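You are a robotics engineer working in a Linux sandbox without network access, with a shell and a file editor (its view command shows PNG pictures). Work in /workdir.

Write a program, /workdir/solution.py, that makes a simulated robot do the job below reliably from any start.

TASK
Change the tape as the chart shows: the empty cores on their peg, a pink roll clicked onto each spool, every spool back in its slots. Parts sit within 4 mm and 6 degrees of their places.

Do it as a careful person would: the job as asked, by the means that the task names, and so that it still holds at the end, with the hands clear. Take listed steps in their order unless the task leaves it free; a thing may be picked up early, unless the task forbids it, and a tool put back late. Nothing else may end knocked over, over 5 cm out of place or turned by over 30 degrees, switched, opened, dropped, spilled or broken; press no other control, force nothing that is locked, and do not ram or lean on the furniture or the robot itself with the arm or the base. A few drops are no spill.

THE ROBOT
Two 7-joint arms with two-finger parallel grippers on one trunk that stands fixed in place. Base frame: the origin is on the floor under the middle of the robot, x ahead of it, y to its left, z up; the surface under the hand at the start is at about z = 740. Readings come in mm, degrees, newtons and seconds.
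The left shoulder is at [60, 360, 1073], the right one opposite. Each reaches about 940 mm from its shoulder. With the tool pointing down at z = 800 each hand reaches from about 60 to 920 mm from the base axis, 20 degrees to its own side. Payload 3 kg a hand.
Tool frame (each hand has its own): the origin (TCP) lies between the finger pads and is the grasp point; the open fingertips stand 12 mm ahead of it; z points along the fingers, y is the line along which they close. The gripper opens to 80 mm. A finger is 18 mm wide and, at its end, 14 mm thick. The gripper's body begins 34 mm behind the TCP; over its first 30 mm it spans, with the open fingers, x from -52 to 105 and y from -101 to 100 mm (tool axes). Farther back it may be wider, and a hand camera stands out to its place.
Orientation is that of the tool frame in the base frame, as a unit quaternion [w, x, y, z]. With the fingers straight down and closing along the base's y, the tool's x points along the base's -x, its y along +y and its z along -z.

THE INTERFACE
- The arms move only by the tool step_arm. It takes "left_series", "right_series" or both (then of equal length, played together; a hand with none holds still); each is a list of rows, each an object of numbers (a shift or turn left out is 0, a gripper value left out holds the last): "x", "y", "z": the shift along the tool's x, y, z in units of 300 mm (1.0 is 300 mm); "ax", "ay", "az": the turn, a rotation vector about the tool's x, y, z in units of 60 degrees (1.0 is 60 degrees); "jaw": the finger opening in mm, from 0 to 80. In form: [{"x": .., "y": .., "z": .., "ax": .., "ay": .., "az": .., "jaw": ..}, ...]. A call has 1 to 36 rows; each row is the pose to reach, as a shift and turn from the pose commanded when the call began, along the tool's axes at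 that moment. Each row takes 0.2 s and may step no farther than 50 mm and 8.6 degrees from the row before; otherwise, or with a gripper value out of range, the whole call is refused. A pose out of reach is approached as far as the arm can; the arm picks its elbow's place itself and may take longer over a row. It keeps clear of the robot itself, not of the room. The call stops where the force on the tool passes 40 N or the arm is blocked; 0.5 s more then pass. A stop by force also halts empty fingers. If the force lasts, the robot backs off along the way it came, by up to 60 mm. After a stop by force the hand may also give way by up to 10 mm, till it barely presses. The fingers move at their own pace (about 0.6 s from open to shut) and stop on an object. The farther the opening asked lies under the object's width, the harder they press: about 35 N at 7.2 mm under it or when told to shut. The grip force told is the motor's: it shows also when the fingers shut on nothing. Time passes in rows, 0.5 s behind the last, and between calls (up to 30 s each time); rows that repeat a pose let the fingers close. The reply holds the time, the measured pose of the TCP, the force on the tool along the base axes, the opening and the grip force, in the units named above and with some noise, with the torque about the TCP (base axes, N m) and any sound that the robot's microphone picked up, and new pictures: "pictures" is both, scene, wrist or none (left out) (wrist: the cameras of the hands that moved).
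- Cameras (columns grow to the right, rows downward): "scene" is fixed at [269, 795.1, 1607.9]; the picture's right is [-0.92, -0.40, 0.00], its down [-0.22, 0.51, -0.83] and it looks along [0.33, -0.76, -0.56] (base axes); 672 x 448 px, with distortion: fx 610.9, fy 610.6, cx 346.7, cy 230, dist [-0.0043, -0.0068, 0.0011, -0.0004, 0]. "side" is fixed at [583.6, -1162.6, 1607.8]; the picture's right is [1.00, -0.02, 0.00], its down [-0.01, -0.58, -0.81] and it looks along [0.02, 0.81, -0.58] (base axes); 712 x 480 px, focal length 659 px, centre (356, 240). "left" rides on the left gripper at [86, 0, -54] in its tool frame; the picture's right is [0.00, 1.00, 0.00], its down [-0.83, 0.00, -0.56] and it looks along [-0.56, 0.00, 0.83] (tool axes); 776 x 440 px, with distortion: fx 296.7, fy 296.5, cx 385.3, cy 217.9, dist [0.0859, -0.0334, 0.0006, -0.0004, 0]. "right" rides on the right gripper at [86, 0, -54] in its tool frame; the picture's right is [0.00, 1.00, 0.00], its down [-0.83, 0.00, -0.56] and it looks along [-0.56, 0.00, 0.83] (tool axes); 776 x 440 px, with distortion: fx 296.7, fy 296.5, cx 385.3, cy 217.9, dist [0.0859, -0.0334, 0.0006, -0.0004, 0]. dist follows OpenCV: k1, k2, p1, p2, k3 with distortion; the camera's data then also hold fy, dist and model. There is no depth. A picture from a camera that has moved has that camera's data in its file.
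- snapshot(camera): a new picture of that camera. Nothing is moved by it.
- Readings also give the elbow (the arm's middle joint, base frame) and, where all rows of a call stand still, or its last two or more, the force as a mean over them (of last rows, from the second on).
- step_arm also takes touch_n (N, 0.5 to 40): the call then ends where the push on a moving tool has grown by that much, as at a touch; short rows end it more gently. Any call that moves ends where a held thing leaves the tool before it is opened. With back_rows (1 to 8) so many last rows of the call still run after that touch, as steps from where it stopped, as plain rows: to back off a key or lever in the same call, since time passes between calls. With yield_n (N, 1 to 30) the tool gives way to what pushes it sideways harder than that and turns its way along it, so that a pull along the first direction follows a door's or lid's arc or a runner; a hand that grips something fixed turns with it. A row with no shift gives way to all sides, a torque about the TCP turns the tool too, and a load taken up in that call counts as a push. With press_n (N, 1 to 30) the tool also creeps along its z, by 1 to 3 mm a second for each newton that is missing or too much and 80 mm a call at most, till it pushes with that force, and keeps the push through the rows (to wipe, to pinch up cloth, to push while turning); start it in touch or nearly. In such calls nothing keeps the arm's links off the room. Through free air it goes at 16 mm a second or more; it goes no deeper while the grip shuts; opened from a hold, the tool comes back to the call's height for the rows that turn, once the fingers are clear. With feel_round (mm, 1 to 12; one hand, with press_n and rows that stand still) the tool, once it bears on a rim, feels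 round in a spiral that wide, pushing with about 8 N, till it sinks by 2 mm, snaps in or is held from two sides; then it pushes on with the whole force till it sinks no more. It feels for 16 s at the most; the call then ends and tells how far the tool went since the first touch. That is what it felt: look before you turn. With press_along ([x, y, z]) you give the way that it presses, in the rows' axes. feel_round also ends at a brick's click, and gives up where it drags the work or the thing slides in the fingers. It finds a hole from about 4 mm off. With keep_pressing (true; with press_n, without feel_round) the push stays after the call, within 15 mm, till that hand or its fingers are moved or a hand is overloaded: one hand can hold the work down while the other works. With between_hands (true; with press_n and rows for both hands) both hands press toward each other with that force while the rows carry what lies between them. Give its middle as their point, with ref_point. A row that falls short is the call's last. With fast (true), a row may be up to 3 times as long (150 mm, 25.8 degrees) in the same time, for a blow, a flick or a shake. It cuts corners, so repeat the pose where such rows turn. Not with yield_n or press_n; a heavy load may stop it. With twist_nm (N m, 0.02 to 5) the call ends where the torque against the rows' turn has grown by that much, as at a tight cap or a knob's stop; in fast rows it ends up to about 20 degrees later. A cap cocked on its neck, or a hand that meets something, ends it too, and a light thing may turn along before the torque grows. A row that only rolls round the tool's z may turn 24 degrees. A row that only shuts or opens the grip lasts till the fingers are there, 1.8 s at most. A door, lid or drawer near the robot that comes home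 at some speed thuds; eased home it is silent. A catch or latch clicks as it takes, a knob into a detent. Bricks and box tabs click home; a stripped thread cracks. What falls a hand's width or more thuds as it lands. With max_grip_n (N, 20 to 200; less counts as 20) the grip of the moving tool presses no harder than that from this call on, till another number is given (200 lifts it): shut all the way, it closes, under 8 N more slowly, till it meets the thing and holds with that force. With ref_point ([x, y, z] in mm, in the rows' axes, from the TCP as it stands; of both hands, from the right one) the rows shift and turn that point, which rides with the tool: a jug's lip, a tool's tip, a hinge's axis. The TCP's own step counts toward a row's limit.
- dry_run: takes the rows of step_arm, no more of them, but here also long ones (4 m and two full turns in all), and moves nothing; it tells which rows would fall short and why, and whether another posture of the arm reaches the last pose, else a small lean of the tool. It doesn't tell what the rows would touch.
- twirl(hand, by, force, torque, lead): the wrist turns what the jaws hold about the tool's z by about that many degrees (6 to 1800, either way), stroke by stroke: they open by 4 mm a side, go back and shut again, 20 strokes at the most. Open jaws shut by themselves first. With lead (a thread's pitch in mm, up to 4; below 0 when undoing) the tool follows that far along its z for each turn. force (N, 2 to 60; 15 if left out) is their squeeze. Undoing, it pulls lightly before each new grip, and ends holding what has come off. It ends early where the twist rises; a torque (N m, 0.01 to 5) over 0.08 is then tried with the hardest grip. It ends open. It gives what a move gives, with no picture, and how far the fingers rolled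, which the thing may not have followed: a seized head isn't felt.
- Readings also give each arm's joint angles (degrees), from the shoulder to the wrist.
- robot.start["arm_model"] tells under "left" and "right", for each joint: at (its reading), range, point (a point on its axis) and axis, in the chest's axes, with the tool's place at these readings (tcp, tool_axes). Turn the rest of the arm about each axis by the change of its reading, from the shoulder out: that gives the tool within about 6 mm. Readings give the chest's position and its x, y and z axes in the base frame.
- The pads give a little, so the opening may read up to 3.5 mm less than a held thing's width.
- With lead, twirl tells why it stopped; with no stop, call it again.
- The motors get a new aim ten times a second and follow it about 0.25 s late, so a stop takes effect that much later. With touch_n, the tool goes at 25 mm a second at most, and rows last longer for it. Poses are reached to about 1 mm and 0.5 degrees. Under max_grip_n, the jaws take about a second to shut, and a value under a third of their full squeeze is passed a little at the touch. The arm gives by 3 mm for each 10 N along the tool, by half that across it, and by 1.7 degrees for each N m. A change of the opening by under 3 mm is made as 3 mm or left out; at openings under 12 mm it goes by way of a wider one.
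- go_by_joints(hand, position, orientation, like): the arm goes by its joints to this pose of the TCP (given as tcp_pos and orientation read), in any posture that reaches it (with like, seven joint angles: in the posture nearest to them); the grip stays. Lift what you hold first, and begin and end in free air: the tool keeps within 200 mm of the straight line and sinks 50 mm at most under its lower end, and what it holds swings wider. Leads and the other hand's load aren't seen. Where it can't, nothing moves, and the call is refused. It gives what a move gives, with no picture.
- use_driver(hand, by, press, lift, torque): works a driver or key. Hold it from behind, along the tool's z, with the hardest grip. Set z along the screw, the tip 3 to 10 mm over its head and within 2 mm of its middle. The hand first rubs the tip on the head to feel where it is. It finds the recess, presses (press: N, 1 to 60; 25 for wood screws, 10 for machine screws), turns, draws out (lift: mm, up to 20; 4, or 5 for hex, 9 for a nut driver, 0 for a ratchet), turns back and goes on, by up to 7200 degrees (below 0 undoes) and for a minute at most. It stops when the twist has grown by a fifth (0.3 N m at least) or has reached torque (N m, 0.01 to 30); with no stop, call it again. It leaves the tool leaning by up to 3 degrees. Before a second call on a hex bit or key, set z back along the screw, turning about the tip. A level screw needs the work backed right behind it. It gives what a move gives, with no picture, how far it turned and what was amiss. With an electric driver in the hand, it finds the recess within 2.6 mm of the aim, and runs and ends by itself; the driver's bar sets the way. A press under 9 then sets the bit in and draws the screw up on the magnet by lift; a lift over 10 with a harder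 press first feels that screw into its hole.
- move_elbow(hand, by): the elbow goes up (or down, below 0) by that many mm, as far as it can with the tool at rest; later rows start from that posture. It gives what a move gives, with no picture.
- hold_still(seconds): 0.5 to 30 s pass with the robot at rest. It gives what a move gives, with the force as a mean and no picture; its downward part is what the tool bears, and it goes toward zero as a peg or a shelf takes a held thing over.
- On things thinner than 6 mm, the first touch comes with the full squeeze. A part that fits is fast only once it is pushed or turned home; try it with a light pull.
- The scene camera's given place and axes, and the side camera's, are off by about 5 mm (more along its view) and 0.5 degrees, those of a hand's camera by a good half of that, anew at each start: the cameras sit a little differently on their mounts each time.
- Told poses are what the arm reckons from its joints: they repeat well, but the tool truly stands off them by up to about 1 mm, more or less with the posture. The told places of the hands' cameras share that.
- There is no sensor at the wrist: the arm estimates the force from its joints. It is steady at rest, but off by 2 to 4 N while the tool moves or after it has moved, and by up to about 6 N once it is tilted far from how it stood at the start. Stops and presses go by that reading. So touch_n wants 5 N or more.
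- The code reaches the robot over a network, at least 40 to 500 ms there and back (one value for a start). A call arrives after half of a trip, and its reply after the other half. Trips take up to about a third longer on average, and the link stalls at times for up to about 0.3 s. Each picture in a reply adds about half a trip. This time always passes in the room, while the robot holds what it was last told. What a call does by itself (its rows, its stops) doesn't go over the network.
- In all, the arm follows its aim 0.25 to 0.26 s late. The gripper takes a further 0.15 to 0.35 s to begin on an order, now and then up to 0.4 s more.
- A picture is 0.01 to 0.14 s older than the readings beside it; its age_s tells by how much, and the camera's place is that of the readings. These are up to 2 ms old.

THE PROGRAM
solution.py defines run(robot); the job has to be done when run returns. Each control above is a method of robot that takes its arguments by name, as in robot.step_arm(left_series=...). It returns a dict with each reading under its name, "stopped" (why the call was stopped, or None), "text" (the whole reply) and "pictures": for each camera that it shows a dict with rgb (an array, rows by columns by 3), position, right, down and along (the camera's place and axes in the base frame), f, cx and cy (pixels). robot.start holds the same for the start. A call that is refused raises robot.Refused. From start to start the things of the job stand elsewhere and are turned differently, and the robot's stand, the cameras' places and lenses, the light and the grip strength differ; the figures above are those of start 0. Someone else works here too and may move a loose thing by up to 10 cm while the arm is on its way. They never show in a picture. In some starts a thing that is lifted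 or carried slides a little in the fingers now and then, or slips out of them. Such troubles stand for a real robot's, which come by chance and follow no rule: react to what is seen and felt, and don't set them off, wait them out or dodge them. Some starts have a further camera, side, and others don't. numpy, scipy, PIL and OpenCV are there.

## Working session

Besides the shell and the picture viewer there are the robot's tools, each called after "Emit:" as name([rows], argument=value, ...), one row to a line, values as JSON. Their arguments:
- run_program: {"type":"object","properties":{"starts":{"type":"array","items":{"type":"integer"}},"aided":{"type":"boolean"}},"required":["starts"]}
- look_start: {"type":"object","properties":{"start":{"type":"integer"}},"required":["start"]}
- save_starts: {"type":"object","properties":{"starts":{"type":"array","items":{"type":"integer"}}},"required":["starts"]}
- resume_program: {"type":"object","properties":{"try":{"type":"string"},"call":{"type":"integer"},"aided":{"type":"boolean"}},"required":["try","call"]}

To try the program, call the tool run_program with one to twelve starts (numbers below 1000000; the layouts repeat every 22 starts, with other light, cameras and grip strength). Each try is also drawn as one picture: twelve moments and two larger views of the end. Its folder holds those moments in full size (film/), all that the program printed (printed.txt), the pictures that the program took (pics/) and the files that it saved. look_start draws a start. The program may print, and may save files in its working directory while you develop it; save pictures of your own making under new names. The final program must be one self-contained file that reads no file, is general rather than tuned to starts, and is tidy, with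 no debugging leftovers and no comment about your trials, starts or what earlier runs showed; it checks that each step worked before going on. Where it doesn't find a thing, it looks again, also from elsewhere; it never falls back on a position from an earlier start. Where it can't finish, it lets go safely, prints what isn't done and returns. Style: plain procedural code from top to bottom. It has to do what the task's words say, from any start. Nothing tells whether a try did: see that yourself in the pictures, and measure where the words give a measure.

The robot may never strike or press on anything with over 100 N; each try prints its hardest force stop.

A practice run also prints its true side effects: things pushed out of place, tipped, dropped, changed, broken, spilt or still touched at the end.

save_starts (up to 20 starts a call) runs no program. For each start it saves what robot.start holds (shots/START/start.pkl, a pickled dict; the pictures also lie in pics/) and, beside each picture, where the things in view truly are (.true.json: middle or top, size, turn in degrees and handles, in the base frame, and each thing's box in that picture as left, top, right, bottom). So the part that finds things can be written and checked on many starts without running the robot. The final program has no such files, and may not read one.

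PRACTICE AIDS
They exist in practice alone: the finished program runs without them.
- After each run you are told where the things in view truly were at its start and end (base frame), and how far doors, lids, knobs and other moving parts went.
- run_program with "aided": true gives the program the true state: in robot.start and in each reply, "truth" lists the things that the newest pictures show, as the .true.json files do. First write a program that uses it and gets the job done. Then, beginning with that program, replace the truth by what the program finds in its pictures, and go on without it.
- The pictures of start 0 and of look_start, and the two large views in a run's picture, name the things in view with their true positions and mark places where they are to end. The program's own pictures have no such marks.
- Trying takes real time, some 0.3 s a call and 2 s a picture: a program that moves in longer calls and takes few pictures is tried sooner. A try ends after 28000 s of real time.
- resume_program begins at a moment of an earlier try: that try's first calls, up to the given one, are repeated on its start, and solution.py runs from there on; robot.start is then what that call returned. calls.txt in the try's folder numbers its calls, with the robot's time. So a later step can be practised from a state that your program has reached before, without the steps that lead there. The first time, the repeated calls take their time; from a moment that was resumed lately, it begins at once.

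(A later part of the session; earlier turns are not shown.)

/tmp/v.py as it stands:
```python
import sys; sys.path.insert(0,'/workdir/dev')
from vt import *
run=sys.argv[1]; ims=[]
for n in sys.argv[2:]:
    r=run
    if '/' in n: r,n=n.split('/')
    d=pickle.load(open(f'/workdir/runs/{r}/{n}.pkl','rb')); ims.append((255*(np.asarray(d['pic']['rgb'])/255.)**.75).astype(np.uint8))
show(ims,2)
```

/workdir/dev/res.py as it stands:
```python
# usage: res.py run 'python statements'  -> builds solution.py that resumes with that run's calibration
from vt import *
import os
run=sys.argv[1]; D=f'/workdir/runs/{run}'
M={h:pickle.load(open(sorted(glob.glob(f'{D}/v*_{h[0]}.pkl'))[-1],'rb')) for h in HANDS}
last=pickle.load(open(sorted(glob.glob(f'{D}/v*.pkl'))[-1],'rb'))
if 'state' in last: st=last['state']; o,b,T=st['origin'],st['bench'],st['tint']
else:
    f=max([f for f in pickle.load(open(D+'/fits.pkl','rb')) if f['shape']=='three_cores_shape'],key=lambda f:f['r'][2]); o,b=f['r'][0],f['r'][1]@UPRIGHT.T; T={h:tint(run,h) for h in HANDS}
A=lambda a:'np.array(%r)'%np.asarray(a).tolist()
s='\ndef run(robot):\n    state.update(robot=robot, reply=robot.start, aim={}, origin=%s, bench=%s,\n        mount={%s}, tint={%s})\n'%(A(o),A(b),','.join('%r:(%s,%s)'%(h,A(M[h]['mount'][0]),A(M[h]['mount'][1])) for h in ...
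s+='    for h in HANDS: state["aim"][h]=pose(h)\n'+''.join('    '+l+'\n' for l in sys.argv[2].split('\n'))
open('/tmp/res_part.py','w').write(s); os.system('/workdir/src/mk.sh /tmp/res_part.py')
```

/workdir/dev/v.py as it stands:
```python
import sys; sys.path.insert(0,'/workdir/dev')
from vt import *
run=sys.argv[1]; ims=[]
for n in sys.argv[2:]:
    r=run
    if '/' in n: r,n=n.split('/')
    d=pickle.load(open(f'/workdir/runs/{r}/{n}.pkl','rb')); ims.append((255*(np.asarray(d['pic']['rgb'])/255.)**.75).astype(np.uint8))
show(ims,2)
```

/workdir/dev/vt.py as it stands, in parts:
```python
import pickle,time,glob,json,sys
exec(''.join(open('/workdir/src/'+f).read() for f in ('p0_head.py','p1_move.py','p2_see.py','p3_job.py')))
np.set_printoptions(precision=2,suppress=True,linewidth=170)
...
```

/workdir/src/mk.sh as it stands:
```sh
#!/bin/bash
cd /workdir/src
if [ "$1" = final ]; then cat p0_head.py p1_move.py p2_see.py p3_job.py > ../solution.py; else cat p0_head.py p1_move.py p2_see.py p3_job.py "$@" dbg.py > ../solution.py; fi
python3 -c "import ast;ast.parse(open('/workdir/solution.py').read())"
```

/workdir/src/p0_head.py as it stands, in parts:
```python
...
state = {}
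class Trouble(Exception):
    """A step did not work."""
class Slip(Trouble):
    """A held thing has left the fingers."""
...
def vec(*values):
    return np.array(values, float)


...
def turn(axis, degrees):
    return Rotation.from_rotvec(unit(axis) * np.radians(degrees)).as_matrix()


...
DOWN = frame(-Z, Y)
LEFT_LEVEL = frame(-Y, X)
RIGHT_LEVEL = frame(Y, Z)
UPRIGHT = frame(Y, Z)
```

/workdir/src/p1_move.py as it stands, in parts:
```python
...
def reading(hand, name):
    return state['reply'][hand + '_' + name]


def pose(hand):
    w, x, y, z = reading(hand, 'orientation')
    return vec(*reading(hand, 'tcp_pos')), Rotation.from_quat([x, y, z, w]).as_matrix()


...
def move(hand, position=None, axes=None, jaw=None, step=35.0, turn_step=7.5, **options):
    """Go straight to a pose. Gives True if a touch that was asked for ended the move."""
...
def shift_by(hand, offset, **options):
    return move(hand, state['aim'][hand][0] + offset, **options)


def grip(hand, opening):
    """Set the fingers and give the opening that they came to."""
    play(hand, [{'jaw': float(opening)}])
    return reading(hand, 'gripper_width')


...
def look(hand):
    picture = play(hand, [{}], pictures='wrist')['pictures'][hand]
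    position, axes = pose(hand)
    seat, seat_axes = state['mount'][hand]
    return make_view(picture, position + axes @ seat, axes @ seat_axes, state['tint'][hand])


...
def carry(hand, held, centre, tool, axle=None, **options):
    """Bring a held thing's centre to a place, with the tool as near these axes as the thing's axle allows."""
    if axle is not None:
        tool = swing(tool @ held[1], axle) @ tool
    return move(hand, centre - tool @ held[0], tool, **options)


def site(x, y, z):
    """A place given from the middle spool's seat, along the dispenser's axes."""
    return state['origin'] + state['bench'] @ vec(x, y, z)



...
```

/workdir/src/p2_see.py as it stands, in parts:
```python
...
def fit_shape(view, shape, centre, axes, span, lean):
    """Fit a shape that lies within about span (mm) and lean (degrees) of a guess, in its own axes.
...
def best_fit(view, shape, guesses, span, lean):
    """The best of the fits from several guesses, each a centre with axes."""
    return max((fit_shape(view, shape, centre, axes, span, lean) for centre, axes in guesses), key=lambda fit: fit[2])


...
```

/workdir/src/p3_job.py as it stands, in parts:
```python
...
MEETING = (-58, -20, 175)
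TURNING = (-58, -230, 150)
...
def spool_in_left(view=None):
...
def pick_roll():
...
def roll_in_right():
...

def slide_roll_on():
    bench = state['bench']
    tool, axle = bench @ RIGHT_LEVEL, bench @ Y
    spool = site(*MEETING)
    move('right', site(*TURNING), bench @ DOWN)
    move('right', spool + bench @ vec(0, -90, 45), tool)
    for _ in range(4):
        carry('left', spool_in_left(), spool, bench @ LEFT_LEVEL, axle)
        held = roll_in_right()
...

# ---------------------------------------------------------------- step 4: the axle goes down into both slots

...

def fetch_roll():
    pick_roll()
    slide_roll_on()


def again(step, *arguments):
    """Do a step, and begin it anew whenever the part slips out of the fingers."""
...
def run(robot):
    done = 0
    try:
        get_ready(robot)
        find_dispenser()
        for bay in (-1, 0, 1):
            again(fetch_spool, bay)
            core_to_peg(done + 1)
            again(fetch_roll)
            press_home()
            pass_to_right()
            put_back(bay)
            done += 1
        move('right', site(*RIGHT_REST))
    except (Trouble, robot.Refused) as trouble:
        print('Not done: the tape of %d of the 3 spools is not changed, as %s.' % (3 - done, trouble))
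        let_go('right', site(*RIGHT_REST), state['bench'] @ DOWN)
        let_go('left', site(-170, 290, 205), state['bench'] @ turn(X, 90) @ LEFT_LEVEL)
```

```bash
cd /workdir; sed -n '/^#140 /,/^#156 /p' runs/025_start206/log.txt | sed 's/ q \[[^]]*\]//' | cut -c1-170; python3 dev/v.py 025_start206 v039_r v042_l v043_r v021_l
```

```text
#140 200 look v037_r pick_roll/roll_in_right/look roll [611, -203, 812] t0 
      fit roll_shape [ 610.7 -201.8  812. ] moved [-0.4  1.   0.5] lean [ 0. -0.] sup 0.86 err [-0.3  1.2 -0. ]
#141 203 r fetch_roll/slide_roll_on/move [ 649.  -229.2  975.1] F [-2.1, 0.1, -2.3] w 14.9 
#142 206 r fetch_roll/slide_roll_on/move [ 648.4 -109.1 1045.1] F [-1.1, -1.8, -2.1] w 14.9 
#143 207 look v038_l slide_roll_on/spool_in_left/look roll [649, -104, 1000] t90 
      fit flange_shape [648.5 -19.6 999.3] moved [ 0.1  1.3 -0.1] lean [-0.1 -0. ] sup 0.70 err [0.5 0.4 1.3]
#144 208 l slide_roll_on/carry/move [648.4  -4.  999.5] F [0.4, 4.0, 1.5] w 14.9 
#145 209 look v039_r slide_roll_on/roll_in_right/look  
      fit roll_shape [ 649.4 -102.8 1000.1] moved [ 0.8 -0.4  0.4] lean [0.3 0.2] sup 0.78 err [0.4 1.2 0.1]
#146 210 r slide_roll_on/carry/move [ 648.   -80.9 1044.4] F [-1.4, -1.0, -0.6] w 14.9 
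#147 211 look v040_l fetch_roll/slide_roll_on/look  
      fit flange_shape [648.5 -19.6 999.3] moved [ 0.1  1.3 -0.2] lean [-0.2 -0. ] sup 0.72 err [0.5 0.4 1.3]
      fit roll_behind_spool_shape [ 649.3  -75.4 1002. ] moved [ 0.5 -0.7  2.2] lean [-0.6 -0.6] sup 0.98 err [0.3 0.6 3. ]
#148 212 r slide_roll_on/carry/move [ 647.3  -57.9 1041.7] F [-1.0, -0.2, -0.8] w 14.9 
#149 213 look v041_l fetch_roll/slide_roll_on/look  
      fit flange_shape [648.5 -19.5 999.3] moved [ 0.1  1.3 -0.1] lean [-0.1 -0. ] sup 0.74 err [0.5 0.5 1.3]
      fit roll_behind_spool_shape [648.5 -52.5 999.4] moved [-0.1 -0.3 -0.7] lean [-0.7 -0.5] sup 0.91 err [0.5 0.5 2.4]
#150 214 r slide_roll_on/carry/move [ 647.2  -53.5 1041.5] F [-1.5, -0.7, -2.0] w 14.9 
#151 216 r slide_roll_on/carry/move [ 647.8  -42.4 1042.1] F [0.1, -3.5, -1.1] w 14.9 
#152 217 look v042_l fetch_roll/slide_roll_on/look spool [648, -19, 997] t90 | roll [648, -37, 997] t90 
      fit flange_shape [648.9 -18.  999. ] moved [ 0.1  1.3 -0.1] lean [ 0.1 -0.1] sup 0.73 err [0.9 1.  2. ]
      fit roll_behind_spool_shape [649.  -36.5 999.5] moved [ 0.  -1.6  0.4] lean [-1.  -0.7] sup 0.90 err [1.  0.5 2.5]
#153 219 r fetch_roll/slide_roll_on/grip [ 647.5  -42.3 1042.5] F [0.2, -2.8, 0.3] w 23.8 
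#154 220 r slide_roll_on/shift_by/move [ 647.2  -72.6 1042.1] F [-1.2, -0.1, -0.7] w 23.8 
#155 221 r press_home/move [648.6 -84.2 999.9] F [-0.7, -0.7, -0.4] w 78.9 
#156 222 look v043_r press_home/look roll [650, -80, 923] t89 
```

View /tmp/m.png

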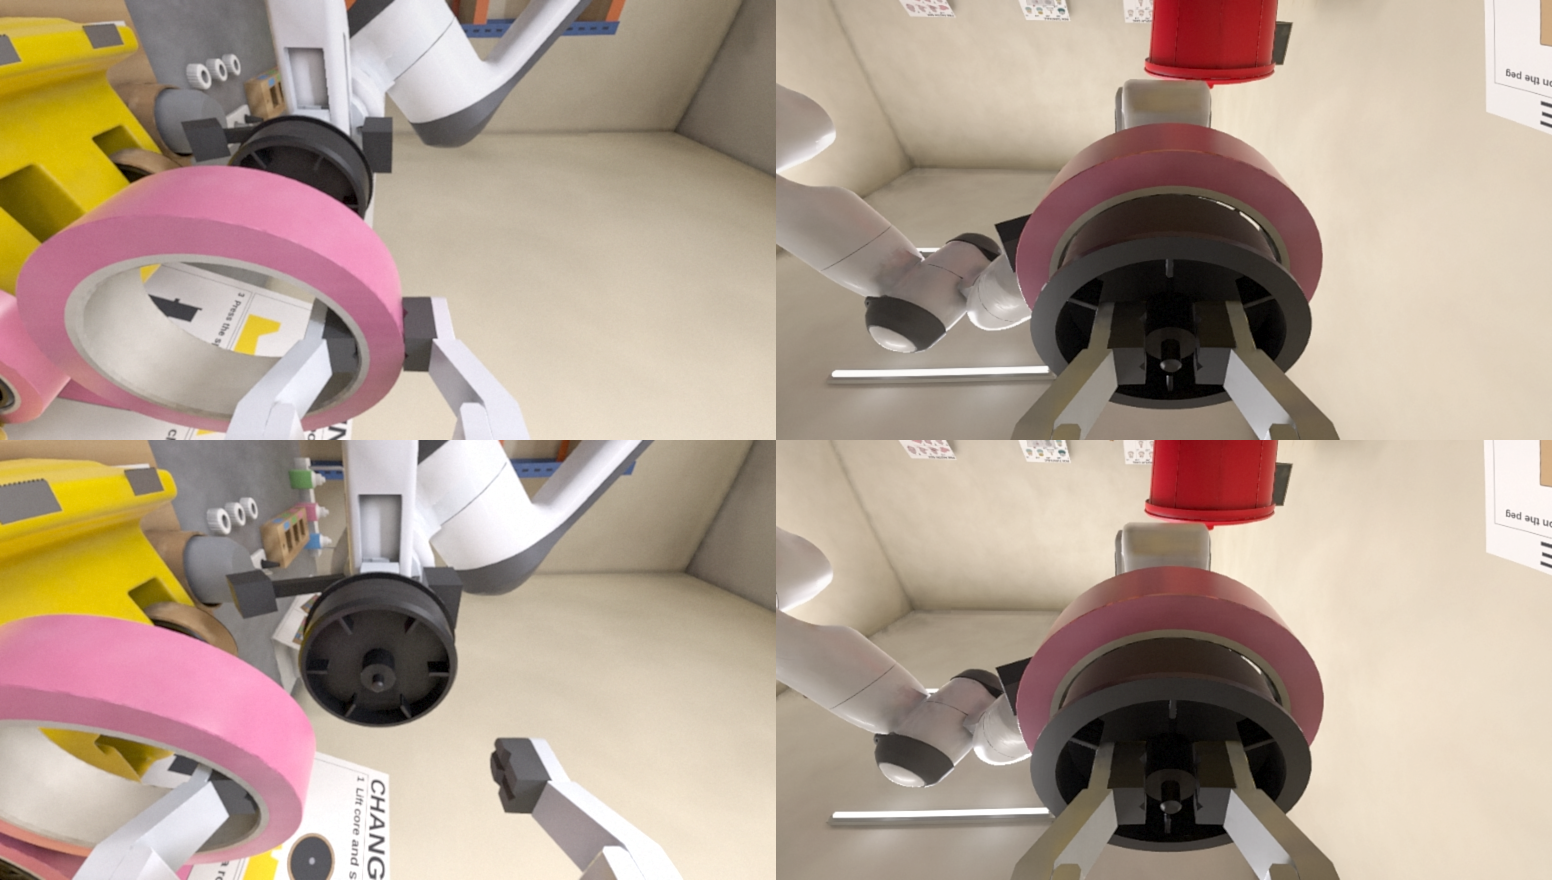

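```bash
cd /workdir/src; python3 - <<'E'
def rep(a,b,n=1):
    global s
    assert s.count(a)==n,(a,s.count(a))
    s=s.replace(a,b)
s=open('p3_job.py').read()
i=s.index('def slide_roll_on():'); j=s.index('# ---------------------------------------------------------------- step 4')
s=s[:i]+'''def roll_and_hub(guess, span, lean):
    """The roll's centre (None if it is not seen near the guess) and the spool's, as the left camera sees them."""
    view = look('left')
    position, tool = pose('left')
    hub = position + tool @ spool_in_left(view)[0]
    centre, _, support = fit_shape(view, roll_behind_spool_shape, guess, state['bench'] @ UPRIGHT, span, lean)
    return centre if support > 0.5 else None, hub


def roll_is_within(gap):
    """Whether the roll is on the drum, with no more than this gap between its middle and the spool's."""
    axle = state['bench'] @ Y
    centre, hub = roll_and_hub(site(*MEETING) - (gap - 4) * axle, vec(4, 4, 9), vec(2, 2, 0))
    return centre is not None and (hub - centre) @ axle < gap


def slide_roll_on():
    """The finger in the bore stops the roll early, so the hand takes it again nearer its edge and pushes on."""
    bench = state['bench']
    tool, axle, spool = bench @ RIGHT_LEVEL, bench @ Y, site(*MEETING)
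    move('right', site(*TURNING), bench @ DOWN)
    move('right', spool + bench @ vec(0, -90, 45), tool)
    for _ in range(5):
        carry('left', spool_in_left(), spool, bench @ LEFT_LEVEL, axle)
        held = roll_in_right()
        bias = np.zeros(3)
        for distance in (55, 33):
            carry('right', held, spool - distance * axle + bias, tool, axle, step=15)
            told = pose('right')[0] + pose('right')[1] @ held[0]
            centre, hub = roll_and_hub(told - bias, vec(6, 6, 6), vec(0.5, 0.5, 0))
            if centre is not None:
                bias = told - centre + hub - spool
        carry('right', held, spool - 28 * axle + bias, tool, axle)
        gap = max(8, 22.5 - held[0][2])
        carry('right', held, spool - gap * axle + bias, tool, axle, step=3)
        if roll_is_within(min(gap + 4.5, 20)):
            if gap < 9:
                break
            grip('right', 20)
            shift_by('right', -(gap - 7) * axle, step=3)
            grip('right', 0)
            shift_by('right', (gap - 8) * axle, step=3)
            if roll_is_within(13):
                break
        shift_by('right', -35 * axle, step=10)
    else:
        raise Trouble('the roll does not go onto the spool')
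    grip('right', 24)
    shift_by('right', -32 * axle, step=10)


def press_home():
    """Push the roll against the flange with the open fingertips till it clicks."""
    bench = state['bench']
    axle, spool = bench @ Y, site(*MEETING)
    guesses = [(spool - 9 * axle, bench @ turn(X, lean) @ UPRIGHT) for lean in (0, 5)]
    for distance in (65, 80, 95):
        move('right', spool - distance * axle, bench @ RIGHT_LEVEL, jaw=79)
        centre, _, support = best_fit(look('right'), roll_shape, guesses, vec(5, 5, 6), vec(3, 2, 0))
        if support > 0.5:
            break
    else:
        raise Slip('the roll has come off the spool')
    line = centre + ((spool - centre) @ axle) * axle
    move('right', line - 48 * axle, step=10)
    move('right', line - 8 * axle, step=3)
    clicked = 'snap' in state['reply']['text']
    for depth in np.arange(-5, 25, 3):
        if clicked or -np.dot(reading('right', 'wrist_force'), axle) > 35:
            break
        move('right', line + depth * axle, step=2)
        clicked = 'snap' in state['reply']['text']
    move('right', line - 70 * axle, step=8)
    if not clicked:
        raise Trouble('the roll did not click')


'''+s[j:]
rep('''def fetch_roll():
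    pick_roll()
    slide_roll_on()
''','''def fit_roll():
    pick_roll()
    slide_roll_on()
    press_home()
''')
rep('''            again(fetch_roll)
            press_home()
''','''            again(fit_roll)
''')
open('p3_job.py','w').write(s)
E
cd ../dev; python3 res.py 025_start206 'again(fit_roll)'; grep -n "^#13[0-9] " ../runs/025_start206/log.txt | cut -c1-90; sed -n '/^#6[5-9] /p;/^#7[0-9] /p' ../runs/025_start206/log.txt | sed 's/ q \[[^]]*\]//' | cut -c1-150
```

```text
181:#130 185 r pick_roll/find_rolls/move [ 566.6 -289.3 1000.5] F [-0.6, 0.7, 0.0] w 35.6 
182:#131 186 look v034_r pick_roll/find_rolls/look spool [648, -20, 998] t91 
185:#132 190 r fetch_roll/pick_roll/move [ 564.4 -202.9  872. ] F [-2.1, 1.0, 1.2] w 35.6 
186:#133 191 look v035_r fetch_roll/pick_roll/look  
188:#134 192 r fetch_roll/pick_roll/move [ 566.6 -203.2  806.9] F [-0.9, 0.6, -0.3] w 35.6
189:#135 193 look v036_r fetch_roll/pick_roll/look  
191:#136 194 r fetch_roll/pick_roll/move [ 566.7 -203.4  801.2] F [-1.6, 1.6, -0.1] w 35.6
192:#137 196 r fetch_roll/pick_roll/move [ 566.7 -203.5  758.4] F [-2.0, 0.5, -1.3] w 35.6
193:#138 197 r pick_roll/take/grip [ 566.8 -203.5  758.5] F [-1.8, 0.4, -1.4] w 14.9 q [12
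194:#139 199 r pick_roll/shift_by/move [ 566.1 -202.9  818.6] F [-1.2, 1.4, -2.1] w 14.9 q
#65 93 r slide_roll_on/carry/move [ 647.7  -52.6 1041.6] F [-0.8, -1.0, -1.0] w 14.9 
#66 94 r slide_roll_on/carry/move [ 648.   -41.8 1042.2] F [-0.6, -4.5, -0.1] w 14.9 
#67 95 look v021_l fetch_roll/slide_roll_on/look spool [648, -18, 997] t90 | roll [648, -36, 997] t90 
#68 97 r fetch_roll/slide_roll_on/grip [ 648.2  -41.6 1042.5] F [-0.5, -4.0, 1.2] w 24.4 
#69 98 r slide_roll_on/shift_by/move [ 647.3  -71.8 1041.7] F [-1.2, -0.7, 0.0] w 24.8 
#70 100 r press_home/move [648.4 -84.4 999.7] F [-0.7, 0.1, -0.1] w 78.9 
#71 100 look v022_r press_home/look roll [647, -33, 996] t99 
#72 102 r press_home/move [647.3 -66.5 996.6] F [-1.4, -2.1, 0.0] w 78.9 
#73 106 r press_home/move [650.3 -35.5 995.4] F [-1.0, -14.1, 0.8] w 78.9 
#74 107 r press_home/move [650.7 -34.3 995.6] F [-0.5, -16.8, 0.1] w 78.9 
#75 108 r press_home/move [651.2 -32.9 995.2] F [-0.8, -19.5, 0.6] w 78.9 
#76 109 r press_home/move [651.3 -30.7 995.1] F [-1.1, -20.9, 1.8] w 78.9 ['heard: snap']
#77 111 r press_home/move [647.7 -89.7 996.5] F [-1.1, -0.5, -0.1] w 78.9 
#78 113 r pass_to_right/move [ 648.5 -110.  1108.8] F [-1.3, -0.3, -0.9] w 49.8 
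#79 115 r pass_to_right/move [ 648.7  -18.7 1109.9] F [-1.8, 0.2, -0.2] w 49.8 
```

```bash
cd /workdir; cat src/mk.sh; wc -l src/*.py; cat src/p0_head.py src/p1_move.py
```

```text
#!/bin/bash
cd /workdir/src
if [ "$1" = final ]; then cat p0_head.py p1_move.py p2_see.py p3_job.py > ../solution.py; else cat p0_head.py p1_move.py p2_see.py p3_job.py "$@" dbg.py > ../solution.py; fi
python3 -c "import ast;ast.parse(open('/workdir/solution.py').read())"
   59 src/dbg.py
   90 src/p0_head.py
   94 src/p1_move.py
  333 src/p2_see.py
  475 src/p3_job.py
 1051 total
"""Change the tape in the three-bay dispenser, one spool after the other.

The right hand lifts a spool out and passes it to the left, which holds it by the hub and tips
the core onto the peg. The right hand slides a roll on, presses it till it clicks, takes the
spool back and lowers it into its slots. Lengths are in mm, angles in degrees.
"""
import cv2
import numpy as np
from scipy.optimize import least_squares
from scipy.spatial.transform import Rotation

X, Y, Z = np.eye(3)
HANDS = ('left', 'right')
RIGHT_SHOULDER = np.array([60.0, -360.0, 1073.0])
UPRIGHT_REACH = 785.0

# The parts. A spool, core or roll has its origin in the middle and its z along the axle.
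TABLE = 740.0
BOARD = 14.0
AXLE_HEIGHT = 85.0
BAY_PITCH = 78.0
WELL_TOP = 12.0
WELL_HALF_WIDTH = 16.0
HALF_WIDTH = 12.0
CORE_RADIUS = 41.5
BORE_RADIUS = 38.0
ROLL_RADIUS = 52.0
FLANGE_RADIUS = 40.0
RECESS_RADIUS = 33.0
HUB_RADIUS = 8.0
FLANGE_FACE = 14.5
# Places on the dispenser, counted from the middle spool's seat. A box is given by two corners.
BODY_BOX = np.array([[-133.0, -112.0, -85.0], [72.0, 112.0, 28.0]])
BOARD_BOX = np.array([[-150.0, -132.0, -85.0], [86.0, 255.0, -71.0]])
PEG_OFFSET = np.array([-32.0, 195.5, 17.0])
PEG_RADIUS = 35.0
PEG_TOP_RADIUS = 27.0
PEG_CHAMFER = 13.5

# Edges of a finger pad in the tool frame, y counted from the pad's gripping face.
PAD_EDGES = np.array([[[8.31, 9.32, 9.0], [8.31, 9.44, -4.0]], [[7.0, 7.99, -5.82], [-7.5, 7.96, -5.82]],
                      [[8.31, 3.5, 9.72], [8.31, 8.0, 9.72]], [[-8.31, 7.0, -5.82], [-8.31, 2.0, -5.82]]])

state = {}


class Trouble(Exception):
    """A step did not work."""


class Slip(Trouble):
    """A held thing has left the fingers."""


# ---------------------------------------------------------------- geometry

def vec(*values):
    return np.array(values, float)


def unit(v):
    return v / np.linalg.norm(v)


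def turn(axis, degrees):
    return Rotation.from_rotvec(unit(axis) * np.radians(degrees)).as_matrix()


def frame(z, y):
    """Axes with the given z, and y as near to the given one as it can be."""
    z = unit(z)
    y = unit(y - z * (y @ z))
    return np.column_stack([np.cross(y, z), y, z])


def angle_between(a, b):
    return np.degrees(np.arccos(np.clip(unit(a) @ unit(b), -1, 1)))


def swing(a, b):
    """The shortest rotation that takes direction a to direction b."""
    axis = np.cross(a, b)
    return turn(axis, angle_between(a, b)) if np.linalg.norm(axis) > 1e-9 else np.eye(3)


DOWN = frame(-Z, Y)
LEFT_LEVEL = frame(-Y, X)
RIGHT_LEVEL = frame(Y, Z)
UPRIGHT = frame(Y, Z)


# ---------------------------------------------------------------- moving

def reading(hand, name):
    return state['reply'][hand + '_' + name]


def pose(hand):
    w, x, y, z = reading(hand, 'orientation')
    return vec(*reading(hand, 'tcp_pos')), Rotation.from_quat([x, y, z, w]).as_matrix()


def play(hand, rows, **options):
    state['reply'] = state['robot'].step_arm(**{hand + '_series': rows}, **options)
    return state['reply']


def move(hand, position=None, axes=None, jaw=None, step=35.0, turn_step=7.5, **options):
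    """Go straight to a pose. Gives True if a touch that was asked for ended the move."""
    start, start_axes = state['aim'][hand]
    position = start if position is None else position
    axes = start_axes if axes is None else axes
    shift = (position - start) @ start_axes
    spin = np.degrees(Rotation.from_matrix(start_axes.T @ axes).as_rotvec())
    count = int(np.clip(np.ceil(max(np.linalg.norm(shift) / step, np.linalg.norm(spin) / turn_step)), 1, 36))
    whole = np.concatenate([shift / 300, spin / 60])
    rows = [dict(zip(('x', 'y', 'z', 'ax', 'ay', 'az'), (whole * (k + 1) / count).tolist())) for k in range(count)]
    if jaw is not None:
        rows[0]['jaw'] = float(jaw)
    reply = play(hand, rows, **options)
    reached, reached_axes = pose(hand)
    short = 'out of reach' in reply['text']
    if reply['stopped'] or short:
        state['aim'][hand] = reached, reached_axes
    elif np.linalg.norm(reading(hand, 'wrist_force')) < 6:
        lag = Rotation.from_matrix(axes.T @ reached_axes).as_rotvec()
        state['aim'][hand] = position + 0.3 * (reached - position), axes @ Rotation.from_rotvec(0.3 * lag).as_matrix()
    else:
        state['aim'][hand] = position, axes
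    if 'left the tool' in (reply['stopped'] or ''):
        raise Slip('a part slipped out of the %s hand' % hand)
    if reply['stopped'] and 'touch_n' not in options:
        raise Trouble('the %s hand was stopped: %s' % (hand, reply['stopped']))
    if short and np.linalg.norm(reached - position) > 8:
        raise Trouble('the %s hand cannot reach its place' % hand)
    return bool(reply['stopped'])


def shift_by(hand, offset, **options):
    return move(hand, state['aim'][hand][0] + offset, **options)


def grip(hand, opening):
    """Set the fingers and give the opening that they came to."""
    play(hand, [{'jaw': float(opening)}])
    return reading(hand, 'gripper_width')


def take(hand, thinnest, thickest, opening):
    """Shut the fingers. Unless they then hold something of the right width, open them again."""
    if thinnest < grip(hand, 0) < thickest:
        return True
    grip(hand, opening)
    return False


def look(hand):
    picture = play(hand, [{}], pictures='wrist')['pictures'][hand]
    position, axes = pose(hand)
    seat, seat_axes = state['mount'][hand]
    return make_view(picture, position + axes @ seat, axes @ seat_axes, state['tint'][hand])


def in_hand(hand, centre, axes):
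    """The centre and the axle of a thing in the tool's frame."""
    position, tool = pose(hand)
    return (centre - position) @ tool, axes[:, 2] @ tool


def carry(hand, held, centre, tool, axle=None, **options):
    """Bring a held thing's centre to a place, with the tool as near these axes as the thing's axle allows."""
    if axle is not None:
        tool = swing(tool @ held[1], axle) @ tool
    return move(hand, centre - tool @ held[0], tool, **options)


def site(x, y, z):
    """A place given from the middle spool's seat, along the dispenser's axes."""
    return state['origin'] + state['bench'] @ vec(x, y, z)



def table_height():
    return state['origin'][2] - AXLE_HEIGHT
```

```bash
cd /workdir; cat src/p3_job.py
```

```text
# ---------------------------------------------------------------- getting ready

MEETING = (-58, -20, 175)
TURNING = (-58, -230, 150)
LEFT_REST = (-58, 250, 175)
RIGHT_REST = (-110, -290, 175)
TOUCH = 12.0
CORE_GRIP_HEIGHT = 35.0
ROLL_GRIP_HEIGHT = 40.0
WALL_RADIUS = 45.0
WALL_GRIP_HEIGHT = 7.0
WALL_OPENING = 36.0
HUB_OPENING = 22.0
# The core's way onto the peg: the tilt, and the spool's centre beside and above the peg's top.
TIPPING = ((25, 31, 31), (30, 27, 31.5), (40, 19, 32.5), (50, 12, 31.5), (60, 4, 30.5), (70, 0, 27), (80, 0, 25.5), (90, 0, 24.5))
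# Offsets, along the dispenser and across it, at which the axle is tried on its slots.
SLOT_SEARCH = ((0, 0), (0, 0), (0, 2), (0, -2), (2, 0), (-2, 0), (2, 2), (-2, -2), (2, -2), (-2, 2), (0, 4), (0, -4), (4, 0), (-4, 0))


def calibrate(hand):
    """Learn how the hand's camera sits on its mount from where it sees the finger pads."""
    for _ in range(3):
        view = look(hand)
        outline = pads_outline(reading(hand, 'gripper_width'))
        centre, axes, support = fit_shape(view, lambda eye: outline, *pose(hand), vec(10, 9, 10), vec(0.15, 0.15, 0.15))
        if support > 0.7:
            state['mount'][hand] = (view['position'] - centre) @ axes, axes.T @ view['axes']
            state['tint'][hand] = finger_tint(view, centre, axes, reading(hand, 'gripper_width'))
            return
        shift_by(hand, vec(-30, 0, 15))
    raise Trouble('the %s camera does not see its finger pads' % hand)


def get_ready(robot):
    state.update(robot=robot, reply=robot.start, aim={}, mount={}, tint=dict.fromkeys(HANDS, 1.0),
                 origin=vec(700, 0, TABLE + AXLE_HEIGHT), bench=np.eye(3))
    for hand in HANDS:
        position, axes = state['aim'][hand] = pose(hand)
        camera = told_view(robot.start['pictures'][hand])
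        state['mount'][hand] = (camera['position'] - position) @ axes, axes.T @ camera['axes']
    for hand in HANDS:
        calibrate(hand)
    move('left', site(-100, 280, 205), turn(Z, -45) @ DOWN)
    move('left', site(*LEFT_REST), LEFT_LEVEL, jaw=HUB_OPENING)


def find_dispenser():
    for x, y, z in ((-60, -40, 175), (-110, -40, 230), (-110, -250, 230), (0, -100, 175)):
        move('right', vec(700 + x, y, TABLE + AXLE_HEIGHT + z), DOWN, jaw=80)
        body = yellow_body_in(look('right'))
        if body is None:
            continue
        move('right', body + vec(0, 0, z - 20))
        view = look('right')
        body = yellow_body_in(view)
        found = None if body is None else dispenser_in(view, body)
        if found is not None:
            state['origin'], state['bench'] = found
            return
    raise Trouble('the dispenser with its three cores was not found')


# ---------------------------------------------------------------- step 1: lift core and spool out

def core_in_bay(view, seat):
    """The centre of the core that hangs in a bay, in its slots or beside them, or None."""
    upright = state['bench'] @ UPRIGHT
    centre, axes, support = fit_shape(view, seated_shape, seat, upright, vec(1, 0.1, 5), vec(0, 0, 0))
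    if support < 0.6:
        guesses = [(seat + upright @ vec(along, up, 0), upright) for along in (-20, 0, 20) for up in (3, 13)]
        centre, axes, support = max((centre, axes, support), best_fit(view, seated_shape, guesses, vec(10, 4, 5), vec(5, 5, 0)),
                                    key=lambda fit: fit[2])
    return centre if support > 0.45 and colour_share(view, 'brown', wheel_top(centre, axes, CORE_RADIUS)) > 0.6 else None


def lift_out(bay):
    """Take a spool with its core from its bay by their two faces. If they sink in the fingers, take them anew."""
    bench = state['bench']
    seat = site(0, bay * BAY_PITCH, 0)
    for height in (120, 105, 135, 120, 105):
        move('right', seat + height * Z, bench @ DOWN, jaw=50)
        centre = core_in_bay(look('right'), seat)
        if centre is None:
            continue
        place = centre + bench @ vec(0, 1.3, CORE_GRIP_HEIGHT)
        move('right', place + 30 * Z)
        if not move('right', place, step=10, touch_n=TOUCH) and take('right', 23, 29, 50):
            width = reading('right', 'gripper_width')
            shift_by('right', 70 * Z, step=12)
            if reading('right', 'gripper_width') > width - 0.8:
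                return
            move('right', place, step=4, touch_n=TOUCH)
            grip('right', 50)
    raise Trouble('no core could be taken from the bay')


def pass_to_left():
    """The left hand takes the spool by its hub, with its fingers between the ribs. Gives how it holds it."""
    bench = state['bench']
    centre, axes = site(*MEETING), bench @ UPRIGHT
    move('right', centre + bench @ vec(0, 1.3, CORE_GRIP_HEIGHT), bench @ DOWN)
    tool = bench @ LEFT_LEVEL
    for _ in range(4):
        for distance, span in ((85, 14), (48, 5)):
            move('left', centre + distance * axes[:, 2], tool, jaw=HUB_OPENING)
            view = look('left')
            centre, axes, support = fit_shape(view, flange_shape, centre, axes, vec(span, span, 6), vec(3, 3, 0))
            if support < 0.45:
                raise Trouble('the spool is not seen in the right hand')
            gap = (rib_bearing(view, centre, axes) + 60) % 60 - 30
            tool = frame(-axes[:, 2], -axes @ turn(Z, gap) @ X)
        move('left', centre + 34 * axes[:, 2], tool)
        move('left', centre + (FLANGE_FACE + 0.5) * axes[:, 2], step=5)
        held = spool_in_left()
        if held[0][2] < FLANGE_FACE + 3.5:
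            break
        shift_by('left', 30 * axes[:, 2], step=10)
    else:
        raise Trouble('the left fingers do not get to the hub')
    if not take('left', 13, 17, HUB_OPENING):
        raise Trouble('the left fingers did not close on the hub')
    grip('right', 50)
    shift_by('right', 65 * Z, step=20)
    move('right', site(*RIGHT_REST), bench @ DOWN)


def spool_in_left(view=None):
    view = view or look('left')
    position, tool = pose('left')
    centre, axes, support = fit_shape(view, flange_shape, position + 17 * tool[:, 2], tool @ turn(X, 180),
                                      vec(5, 2, 8), vec(6, 2, 0))
    if support < 0.4:
        raise Trouble('the spool is not seen in the left hand')
    return in_hand('left', centre, axes)


# ---------------------------------------------------------------- step 2: the core goes on the peg

def tilt_over(peg, held, tilt, beside, above, along=0.0, **options):
    tool = state['bench'] @ turn(X, tilt) @ LEFT_LEVEL
    carry('left', held, peg + state['bench'] @ vec(along, beside, above), tool, -tool[:, 2], **options)


def drum_is_bare(view, held):
    position, tool = pose('left')
    centre, axes = position + tool @ held[0], frame(tool @ held[1], tool[:, 1])
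    eye = (view['position'] - centre) @ axes
    drum = np.concatenate([arc(eye, 37, height, 30)[:, 0] for height in (-6, -3, 0)])
    return colour_share(view, 'brown', centre + drum @ axes.T) < 0.6


def stack_is_whole(view, peg, count):
    """Whether the peg bears so many cores, with none caught on its tip."""
    eye = view['position'] - peg
    base = BOARD - AXLE_HEIGHT - PEG_OFFSET[2]
    levels = [arc(eye, PEG_RADIUS, base + 2 * HALF_WIDTH * level + 9, 40)[:, 0] for level in range(count)]
    round_tip = np.concatenate([arc(eye, 33, height)[:, 0] for height in (0, 4)])
    return (min(colour_share(view, 'brown', peg + level) for level in levels) > 0.6
            and colour_share(view, 'brown', peg + round_tip) < 0.2)


def settle_core(peg, held, count):
    """See that the core has gone down the peg. One that hangs askew is nudged level with the spool."""
    for depth in (22, 18, 26, None):
        tilt_over(peg, held, 55, 30, 70)
        view = look('left')
        if not drum_is_bare(view, held):
            raise Trouble('the core does not come off its spool')
        if stack_is_whole(view, peg, count):
            return
        if depth is None:
            raise Trouble('the core does not lie on the peg')
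        tilt_over(peg, held, 90, 100, 45)
        tilt_over(peg, held, 90, 100, -depth, step=12)
        tilt_over(peg, held, 90, 77, -depth, step=3, touch_n=TOUCH)
        tilt_over(peg, held, 90, 100, -depth, step=12)
        tilt_over(peg, held, 90, 100, 45)


def core_to_peg(count):
    peg = site(*PEG_OFFSET)
    held = spool_in_left()
    tilt_over(peg, held, 0, 45, 110)
    for beside, above in ((45, 62), (60, 55), (45, 50)):
        tilt_over(peg, held, 20, beside, above)
        view = look('left')
        top, _, support = fit_shape(view, peg_shape, peg, state['bench'], vec(8, 8, 3), vec(0, 0, 0))
        if support > 0.5:
            break
    else:
        raise Trouble('the peg was not found')
    held = spool_in_left(view)
    for tilt, beside, above in TIPPING:
        tilt_over(top, held, tilt, beside, above, step=8, turn_step=4)
    for radius, above in ((1.5, 24), (2.5, 28), (3.0, 33)):
        if drum_is_bare(look('left'), held):
            break
        for angle in np.radians((0, 90, 180, 270, 360)):
            tilt_over(top, held, 90, radius * np.sin(angle), above, along=radius * np.cos(angle))
        tilt_over(top, held, 90, 0, above)
    tilt_over(top, held, 90, 0, 60, step=10)
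    settle_core(top, held, count)
    tilt_over(top, held, 25, 0, 130)
    carry('left', held, site(*MEETING), state['bench'] @ LEFT_LEVEL, state['bench'] @ Y)


# ---------------------------------------------------------------- step 3: a roll is clicked onto the spool

def hand_points(opening):
    """Points on the fingers and on the near face of the gripper's body, in the tool frame."""
    fingers = [(x, side * (opening / 2 + y), z) for x in (-9, 9) for side in (1, -1) for y in (0, 14) for z in (12, 0, -12)]
    body = [(x, y, -34) for x in (-52, 0, 52, 105) for y in range(-100, 101, 25)]
    return vec(*fingers, *body)


def room_for(points, rolls):
    """How far points keep from the table, the dispenser and these rolls; below zero if they are inside."""
    gaps = [points[:, 2] - table_height()]
    for low, high in (BODY_BOX, BOARD_BOX):
        local = (points - state['origin']) @ state['bench']
        gaps.append(np.maximum(low - local, local - high).max(1))
    for centre, axes in rolls:
        local = (points - centre) @ axes
        gaps.append(np.maximum(np.abs(np.hypot(local[:, 0], local[:, 1]) - WALL_RADIUS) - 7, np.abs(local[:, 2]) - HALF_WIDTH))
    return np.min(gaps)


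def wall_grip(roll, yaw, height=WALL_GRIP_HEIGHT):
    """The pose of a hand with one finger in a roll's bore and one outside. It leans out to a far roll."""
    centre, axes = roll
    tool = swing(Z, axes[:, 2]) @ state['bench'] @ turn(Z, yaw) @ DOWN
    wall = centre + WALL_RADIUS * tool[:, 1]
    lean = np.clip(0.3 * (np.linalg.norm((wall - RIGHT_SHOULDER)[:2]) - UPRIGHT_REACH), 0, 15)
    tool = tool @ turn(X, lean)
    return wall - (height + 0.2 * lean) * tool[:, 2], tool


def best_wall_grip(rolls):
    """The roll to take, an upper one first, and the hand's turn that leaves room around it."""
    ways = []
    for roll in rolls:
        for yaw in range(0, 131, 10):
            position, tool = wall_grip(roll, yaw)
            room = room_for(position + hand_points(WALL_OPENING) @ tool.T, [other for other in rolls if other is not roll])
            raised = max(0, roll[0][2] - table_height() - HALF_WIDTH - 4)
            ways.append((abs(yaw - 90) + 20 * max(0, 5 - room) - 30 * raised, roll, yaw))
    return min(ways, key=lambda way: way[0])[1:]


def find_rolls():
    for place in ((-140, -290, 175), (-20, -290, 150), (-200, -180, 175), (-140, -400, 175)):
        move('right', site(*place), state['bench'] @ DOWN, jaw=WALL_OPENING)
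        rolls = rolls_in(look('right'))
        if rolls:
            return rolls
    raise Trouble('no pink roll is found on the table')


def pick_roll():
    for _ in range(6):
        roll, yaw = best_wall_grip(find_rolls())
        for height in (120, 55):
            move('right', *wall_grip(roll, yaw, height))
            view = look('right')
            fit = fit_shape(view, roll_shape, *roll, vec(8, 8, 3), vec(2, 2, 0))
            if not is_roll(view, *fit):
                break
            roll = fit[:2]
        else:
            move('right', *wall_grip(roll, yaw, 50))
            if not move('right', *wall_grip(roll, yaw), step=5, touch_n=TOUCH) and take('right', 12, 17, WALL_OPENING):
                shift_by('right', 60 * Z, step=12)
                if roll_in_right()[0][2] < WALL_GRIP_HEIGHT + 8:
                    return
                shift_by('right', -60 * Z, step=4, touch_n=TOUCH)
                grip('right', WALL_OPENING)
        move('right', state['aim']['right'][0] * vec(1, 1, 0) + (table_height() + 150) * Z)
    raise Trouble('no roll could be picked up')


def roll_in_right():
    view = look('right')
    position, tool = pose('right')
    centre, axes, support = fit_shape(view, roll_shape, position + tool @ vec(0, -WALL_RADIUS, WALL_GRIP_HEIGHT), tool,
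                                      vec(12, 5, 10), vec(6, 8, 0))
    if support < 0.45:
        raise Trouble('the roll is not seen in the right hand')
    return in_hand('right', centre, axes)


def roll_and_hub(guess, span, lean):
    """The roll's centre (None if it is not seen near the guess) and the spool's, as the left camera sees them."""
    view = look('left')
    position, tool = pose('left')
    hub = position + tool @ spool_in_left(view)[0]
    centre, _, support = fit_shape(view, roll_behind_spool_shape, guess, state['bench'] @ UPRIGHT, span, lean)
    return centre if support > 0.5 else None, hub


def roll_is_within(gap):
    """Whether the roll is on the drum, with no more than this gap between its middle and the spool's."""
    axle = state['bench'] @ Y
    centre, hub = roll_and_hub(site(*MEETING) - (gap - 4) * axle, vec(4, 4, 9), vec(2, 2, 0))
    return centre is not None and (hub - centre) @ axle < gap


def slide_roll_on():
    """The finger in the bore stops the roll early, so the hand takes it again nearer its edge and pushes on."""
    bench = state['bench']
    tool, axle, spool = bench @ RIGHT_LEVEL, bench @ Y, site(*MEETING)
    move('right', site(*TURNING), bench @ DOWN)
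    move('right', spool + bench @ vec(0, -90, 45), tool)
    for _ in range(5):
        carry('left', spool_in_left(), spool, bench @ LEFT_LEVEL, axle)
        held = roll_in_right()
        bias = np.zeros(3)
        for distance in (55, 33):
            carry('right', held, spool - distance * axle + bias, tool, axle, step=15)
            told = pose('right')[0] + pose('right')[1] @ held[0]
            centre, hub = roll_and_hub(told - bias, vec(6, 6, 6), vec(0.5, 0.5, 0))
            if centre is not None:
                bias = told - centre + hub - spool
        carry('right', held, spool - 28 * axle + bias, tool, axle)
        gap = max(8, 22.5 - held[0][2])
        carry('right', held, spool - gap * axle + bias, tool, axle, step=3)
        if roll_is_within(min(gap + 4.5, 20)):
            if gap < 9:
                break
            grip('right', 20)
            shift_by('right', -(gap - 7) * axle, step=3)
            grip('right', 0)
            shift_by('right', (gap - 8) * axle, step=3)
            if roll_is_within(13):
                break
        shift_by('right', -35 * axle, step=10)
    else:
        raise Trouble('the roll does not go onto the spool')
    grip('right', 24)
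    shift_by('right', -32 * axle, step=10)


def press_home():
    """Push the roll against the flange with the open fingertips till it clicks."""
    bench = state['bench']
    axle, spool = bench @ Y, site(*MEETING)
    guesses = [(spool - 9 * axle, bench @ turn(X, lean) @ UPRIGHT) for lean in (0, 5)]
    for distance in (65, 80, 95):
        move('right', spool - distance * axle, bench @ RIGHT_LEVEL, jaw=79)
        centre, _, support = best_fit(look('right'), roll_shape, guesses, vec(5, 5, 6), vec(3, 2, 0))
        if support > 0.5:
            break
    else:
        raise Slip('the roll has come off the spool')
    line = centre + ((spool - centre) @ axle) * axle
    move('right', line - 48 * axle, step=10)
    move('right', line - 8 * axle, step=3)
    clicked = 'snap' in state['reply']['text']
    for depth in np.arange(-5, 25, 3):
        if clicked or -np.dot(reading('right', 'wrist_force'), axle) > 35:
            break
        move('right', line + depth * axle, step=2)
        clicked = 'snap' in state['reply']['text']
    move('right', line - 70 * axle, step=8)
    if not clicked:
        raise Trouble('the roll did not click')


# ---------------------------------------------------------------- step 4: the axle goes down into both slots

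def pass_to_right():
    bench = state['bench']
    centre = site(*MEETING)
    move('right', centre + bench @ vec(0, -90, 110), bench @ turn(X, 45) @ DOWN, jaw=50)
    move('right', centre + 110 * Z, bench @ DOWN)
    centre, axes, support = fit_shape(look('right'), roll_shape, centre, bench @ UPRIGHT, vec(6, 6, 8), vec(3, 2, 0))
    if support < 0.5:
        raise Trouble('the roll is not seen in the left hand')
    move('right', centre + bench @ vec(0, 1.3, ROLL_GRIP_HEIGHT), step=12)
    if not take('right', 23, 29, 50):
        raise Trouble('the right fingers did not close on the roll')
    grip('left', HUB_OPENING)
    shift_by('left', 35 * bench @ Y, step=10)
    move('left', site(*LEFT_REST), bench @ LEFT_LEVEL)


def loaded_spool_in_right():
    view = look('right')
    position, tool = pose('right')
    centre, axes, support = fit_shape(view, roll_shape, position + tool @ vec(0, -1.3, ROLL_GRIP_HEIGHT),
                                      frame(tool[:, 1], -tool[:, 2]), vec(12, 10, 3), vec(2, 2, 0))
    if support < 0.5:
        raise Trouble('the roll is not seen in the right hand')
    return in_hand('right', centre + 0.7 * (axes[:, 2] + Z), axes)


def put_back(bay):
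    bench = state['bench']
    seat, tool = site(0, bay * BAY_PITCH, 0), bench @ DOWN
    for along, across in SLOT_SEARCH:
        move('right', seat + (ROLL_GRIP_HEIGHT + 85) * Z, tool)
        held = loaded_spool_in_right()
        aim = seat + bench @ vec(along, across, 0)
        carry('right', held, aim + 65 * Z, tool)
        if not carry('right', held, aim + 24 * Z, tool, step=8, touch_n=TOUCH):
            carry('right', held, aim - 8 * Z, tool, step=3, touch_n=TOUCH)
        if (pose('right')[0] + tool @ held[0] - seat)[2] < 3:
            break
        shift_by('right', 40 * Z, step=8)
    else:
        raise Trouble('the axle does not go into its slots')
    grip('right', 48)
    for height in (85, 15, 15):
        shift_by('right', height * Z, step=15)
        centre, _, support = fit_shape(look('right'), lambda eye: seated_shape(eye, ROLL_RADIUS), seat, bench @ UPRIGHT,
                                       vec(10, 10, 5), vec(3, 3, 0))
        if support > 0.5 and np.abs((centre - seat) @ bench).max() < 5:
            return
    raise Trouble('the spool does not lie in its slots')


# ---------------------------------------------------------------- the whole job

def fetch_spool(bay):
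    lift_out(bay)
    pass_to_left()


def fit_roll():
    pick_roll()
    slide_roll_on()
    press_home()


def again(step, *arguments):
    """Do a step, and begin it anew whenever the part slips out of the fingers."""
    for _ in range(8):
        try:
            return step(*arguments)
        except Slip:
            shift_by('right', 30 * Z)
    raise Trouble('a part keeps slipping out of the fingers')


def let_go(hand, place, tool):
    """Draw a hand back to a place and set down there what it still holds."""
    try:
        shift_by(hand, -70 * pose(hand)[1][:, 2], step=10, touch_n=2 * TOUCH)
        move(hand, place, tool)
        if 5 < reading(hand, 'gripper_width') < 30 and reading(hand, 'gripper_force') > 5:
            move(hand, place * vec(1, 1, 0) + (table_height() + 130) * Z)
            shift_by(hand, -115 * Z, step=4, touch_n=TOUCH)
            grip(hand, reading(hand, 'gripper_width') + 8)
            move(hand, place)
    except Trouble as trouble:
        print('While letting go:', trouble)


def run(robot):
    done = 0
    try:
        get_ready(robot)
        find_dispenser()
        for bay in (-1, 0, 1):
            again(fetch_spool, bay)
            core_to_peg(done + 1)
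            again(fit_roll)
            pass_to_right()
            put_back(bay)
            done += 1
        move('right', site(*RIGHT_REST))
    except (Trouble, robot.Refused) as trouble:
        print('Not done: the tape of %d of the 3 spools is not changed, as %s.' % (3 - done, trouble))
        let_go('right', site(*RIGHT_REST), state['bench'] @ DOWN)
        let_go('left', site(-170, 290, 205), state['bench'] @ turn(X, 90) @ LEFT_LEVEL)
```

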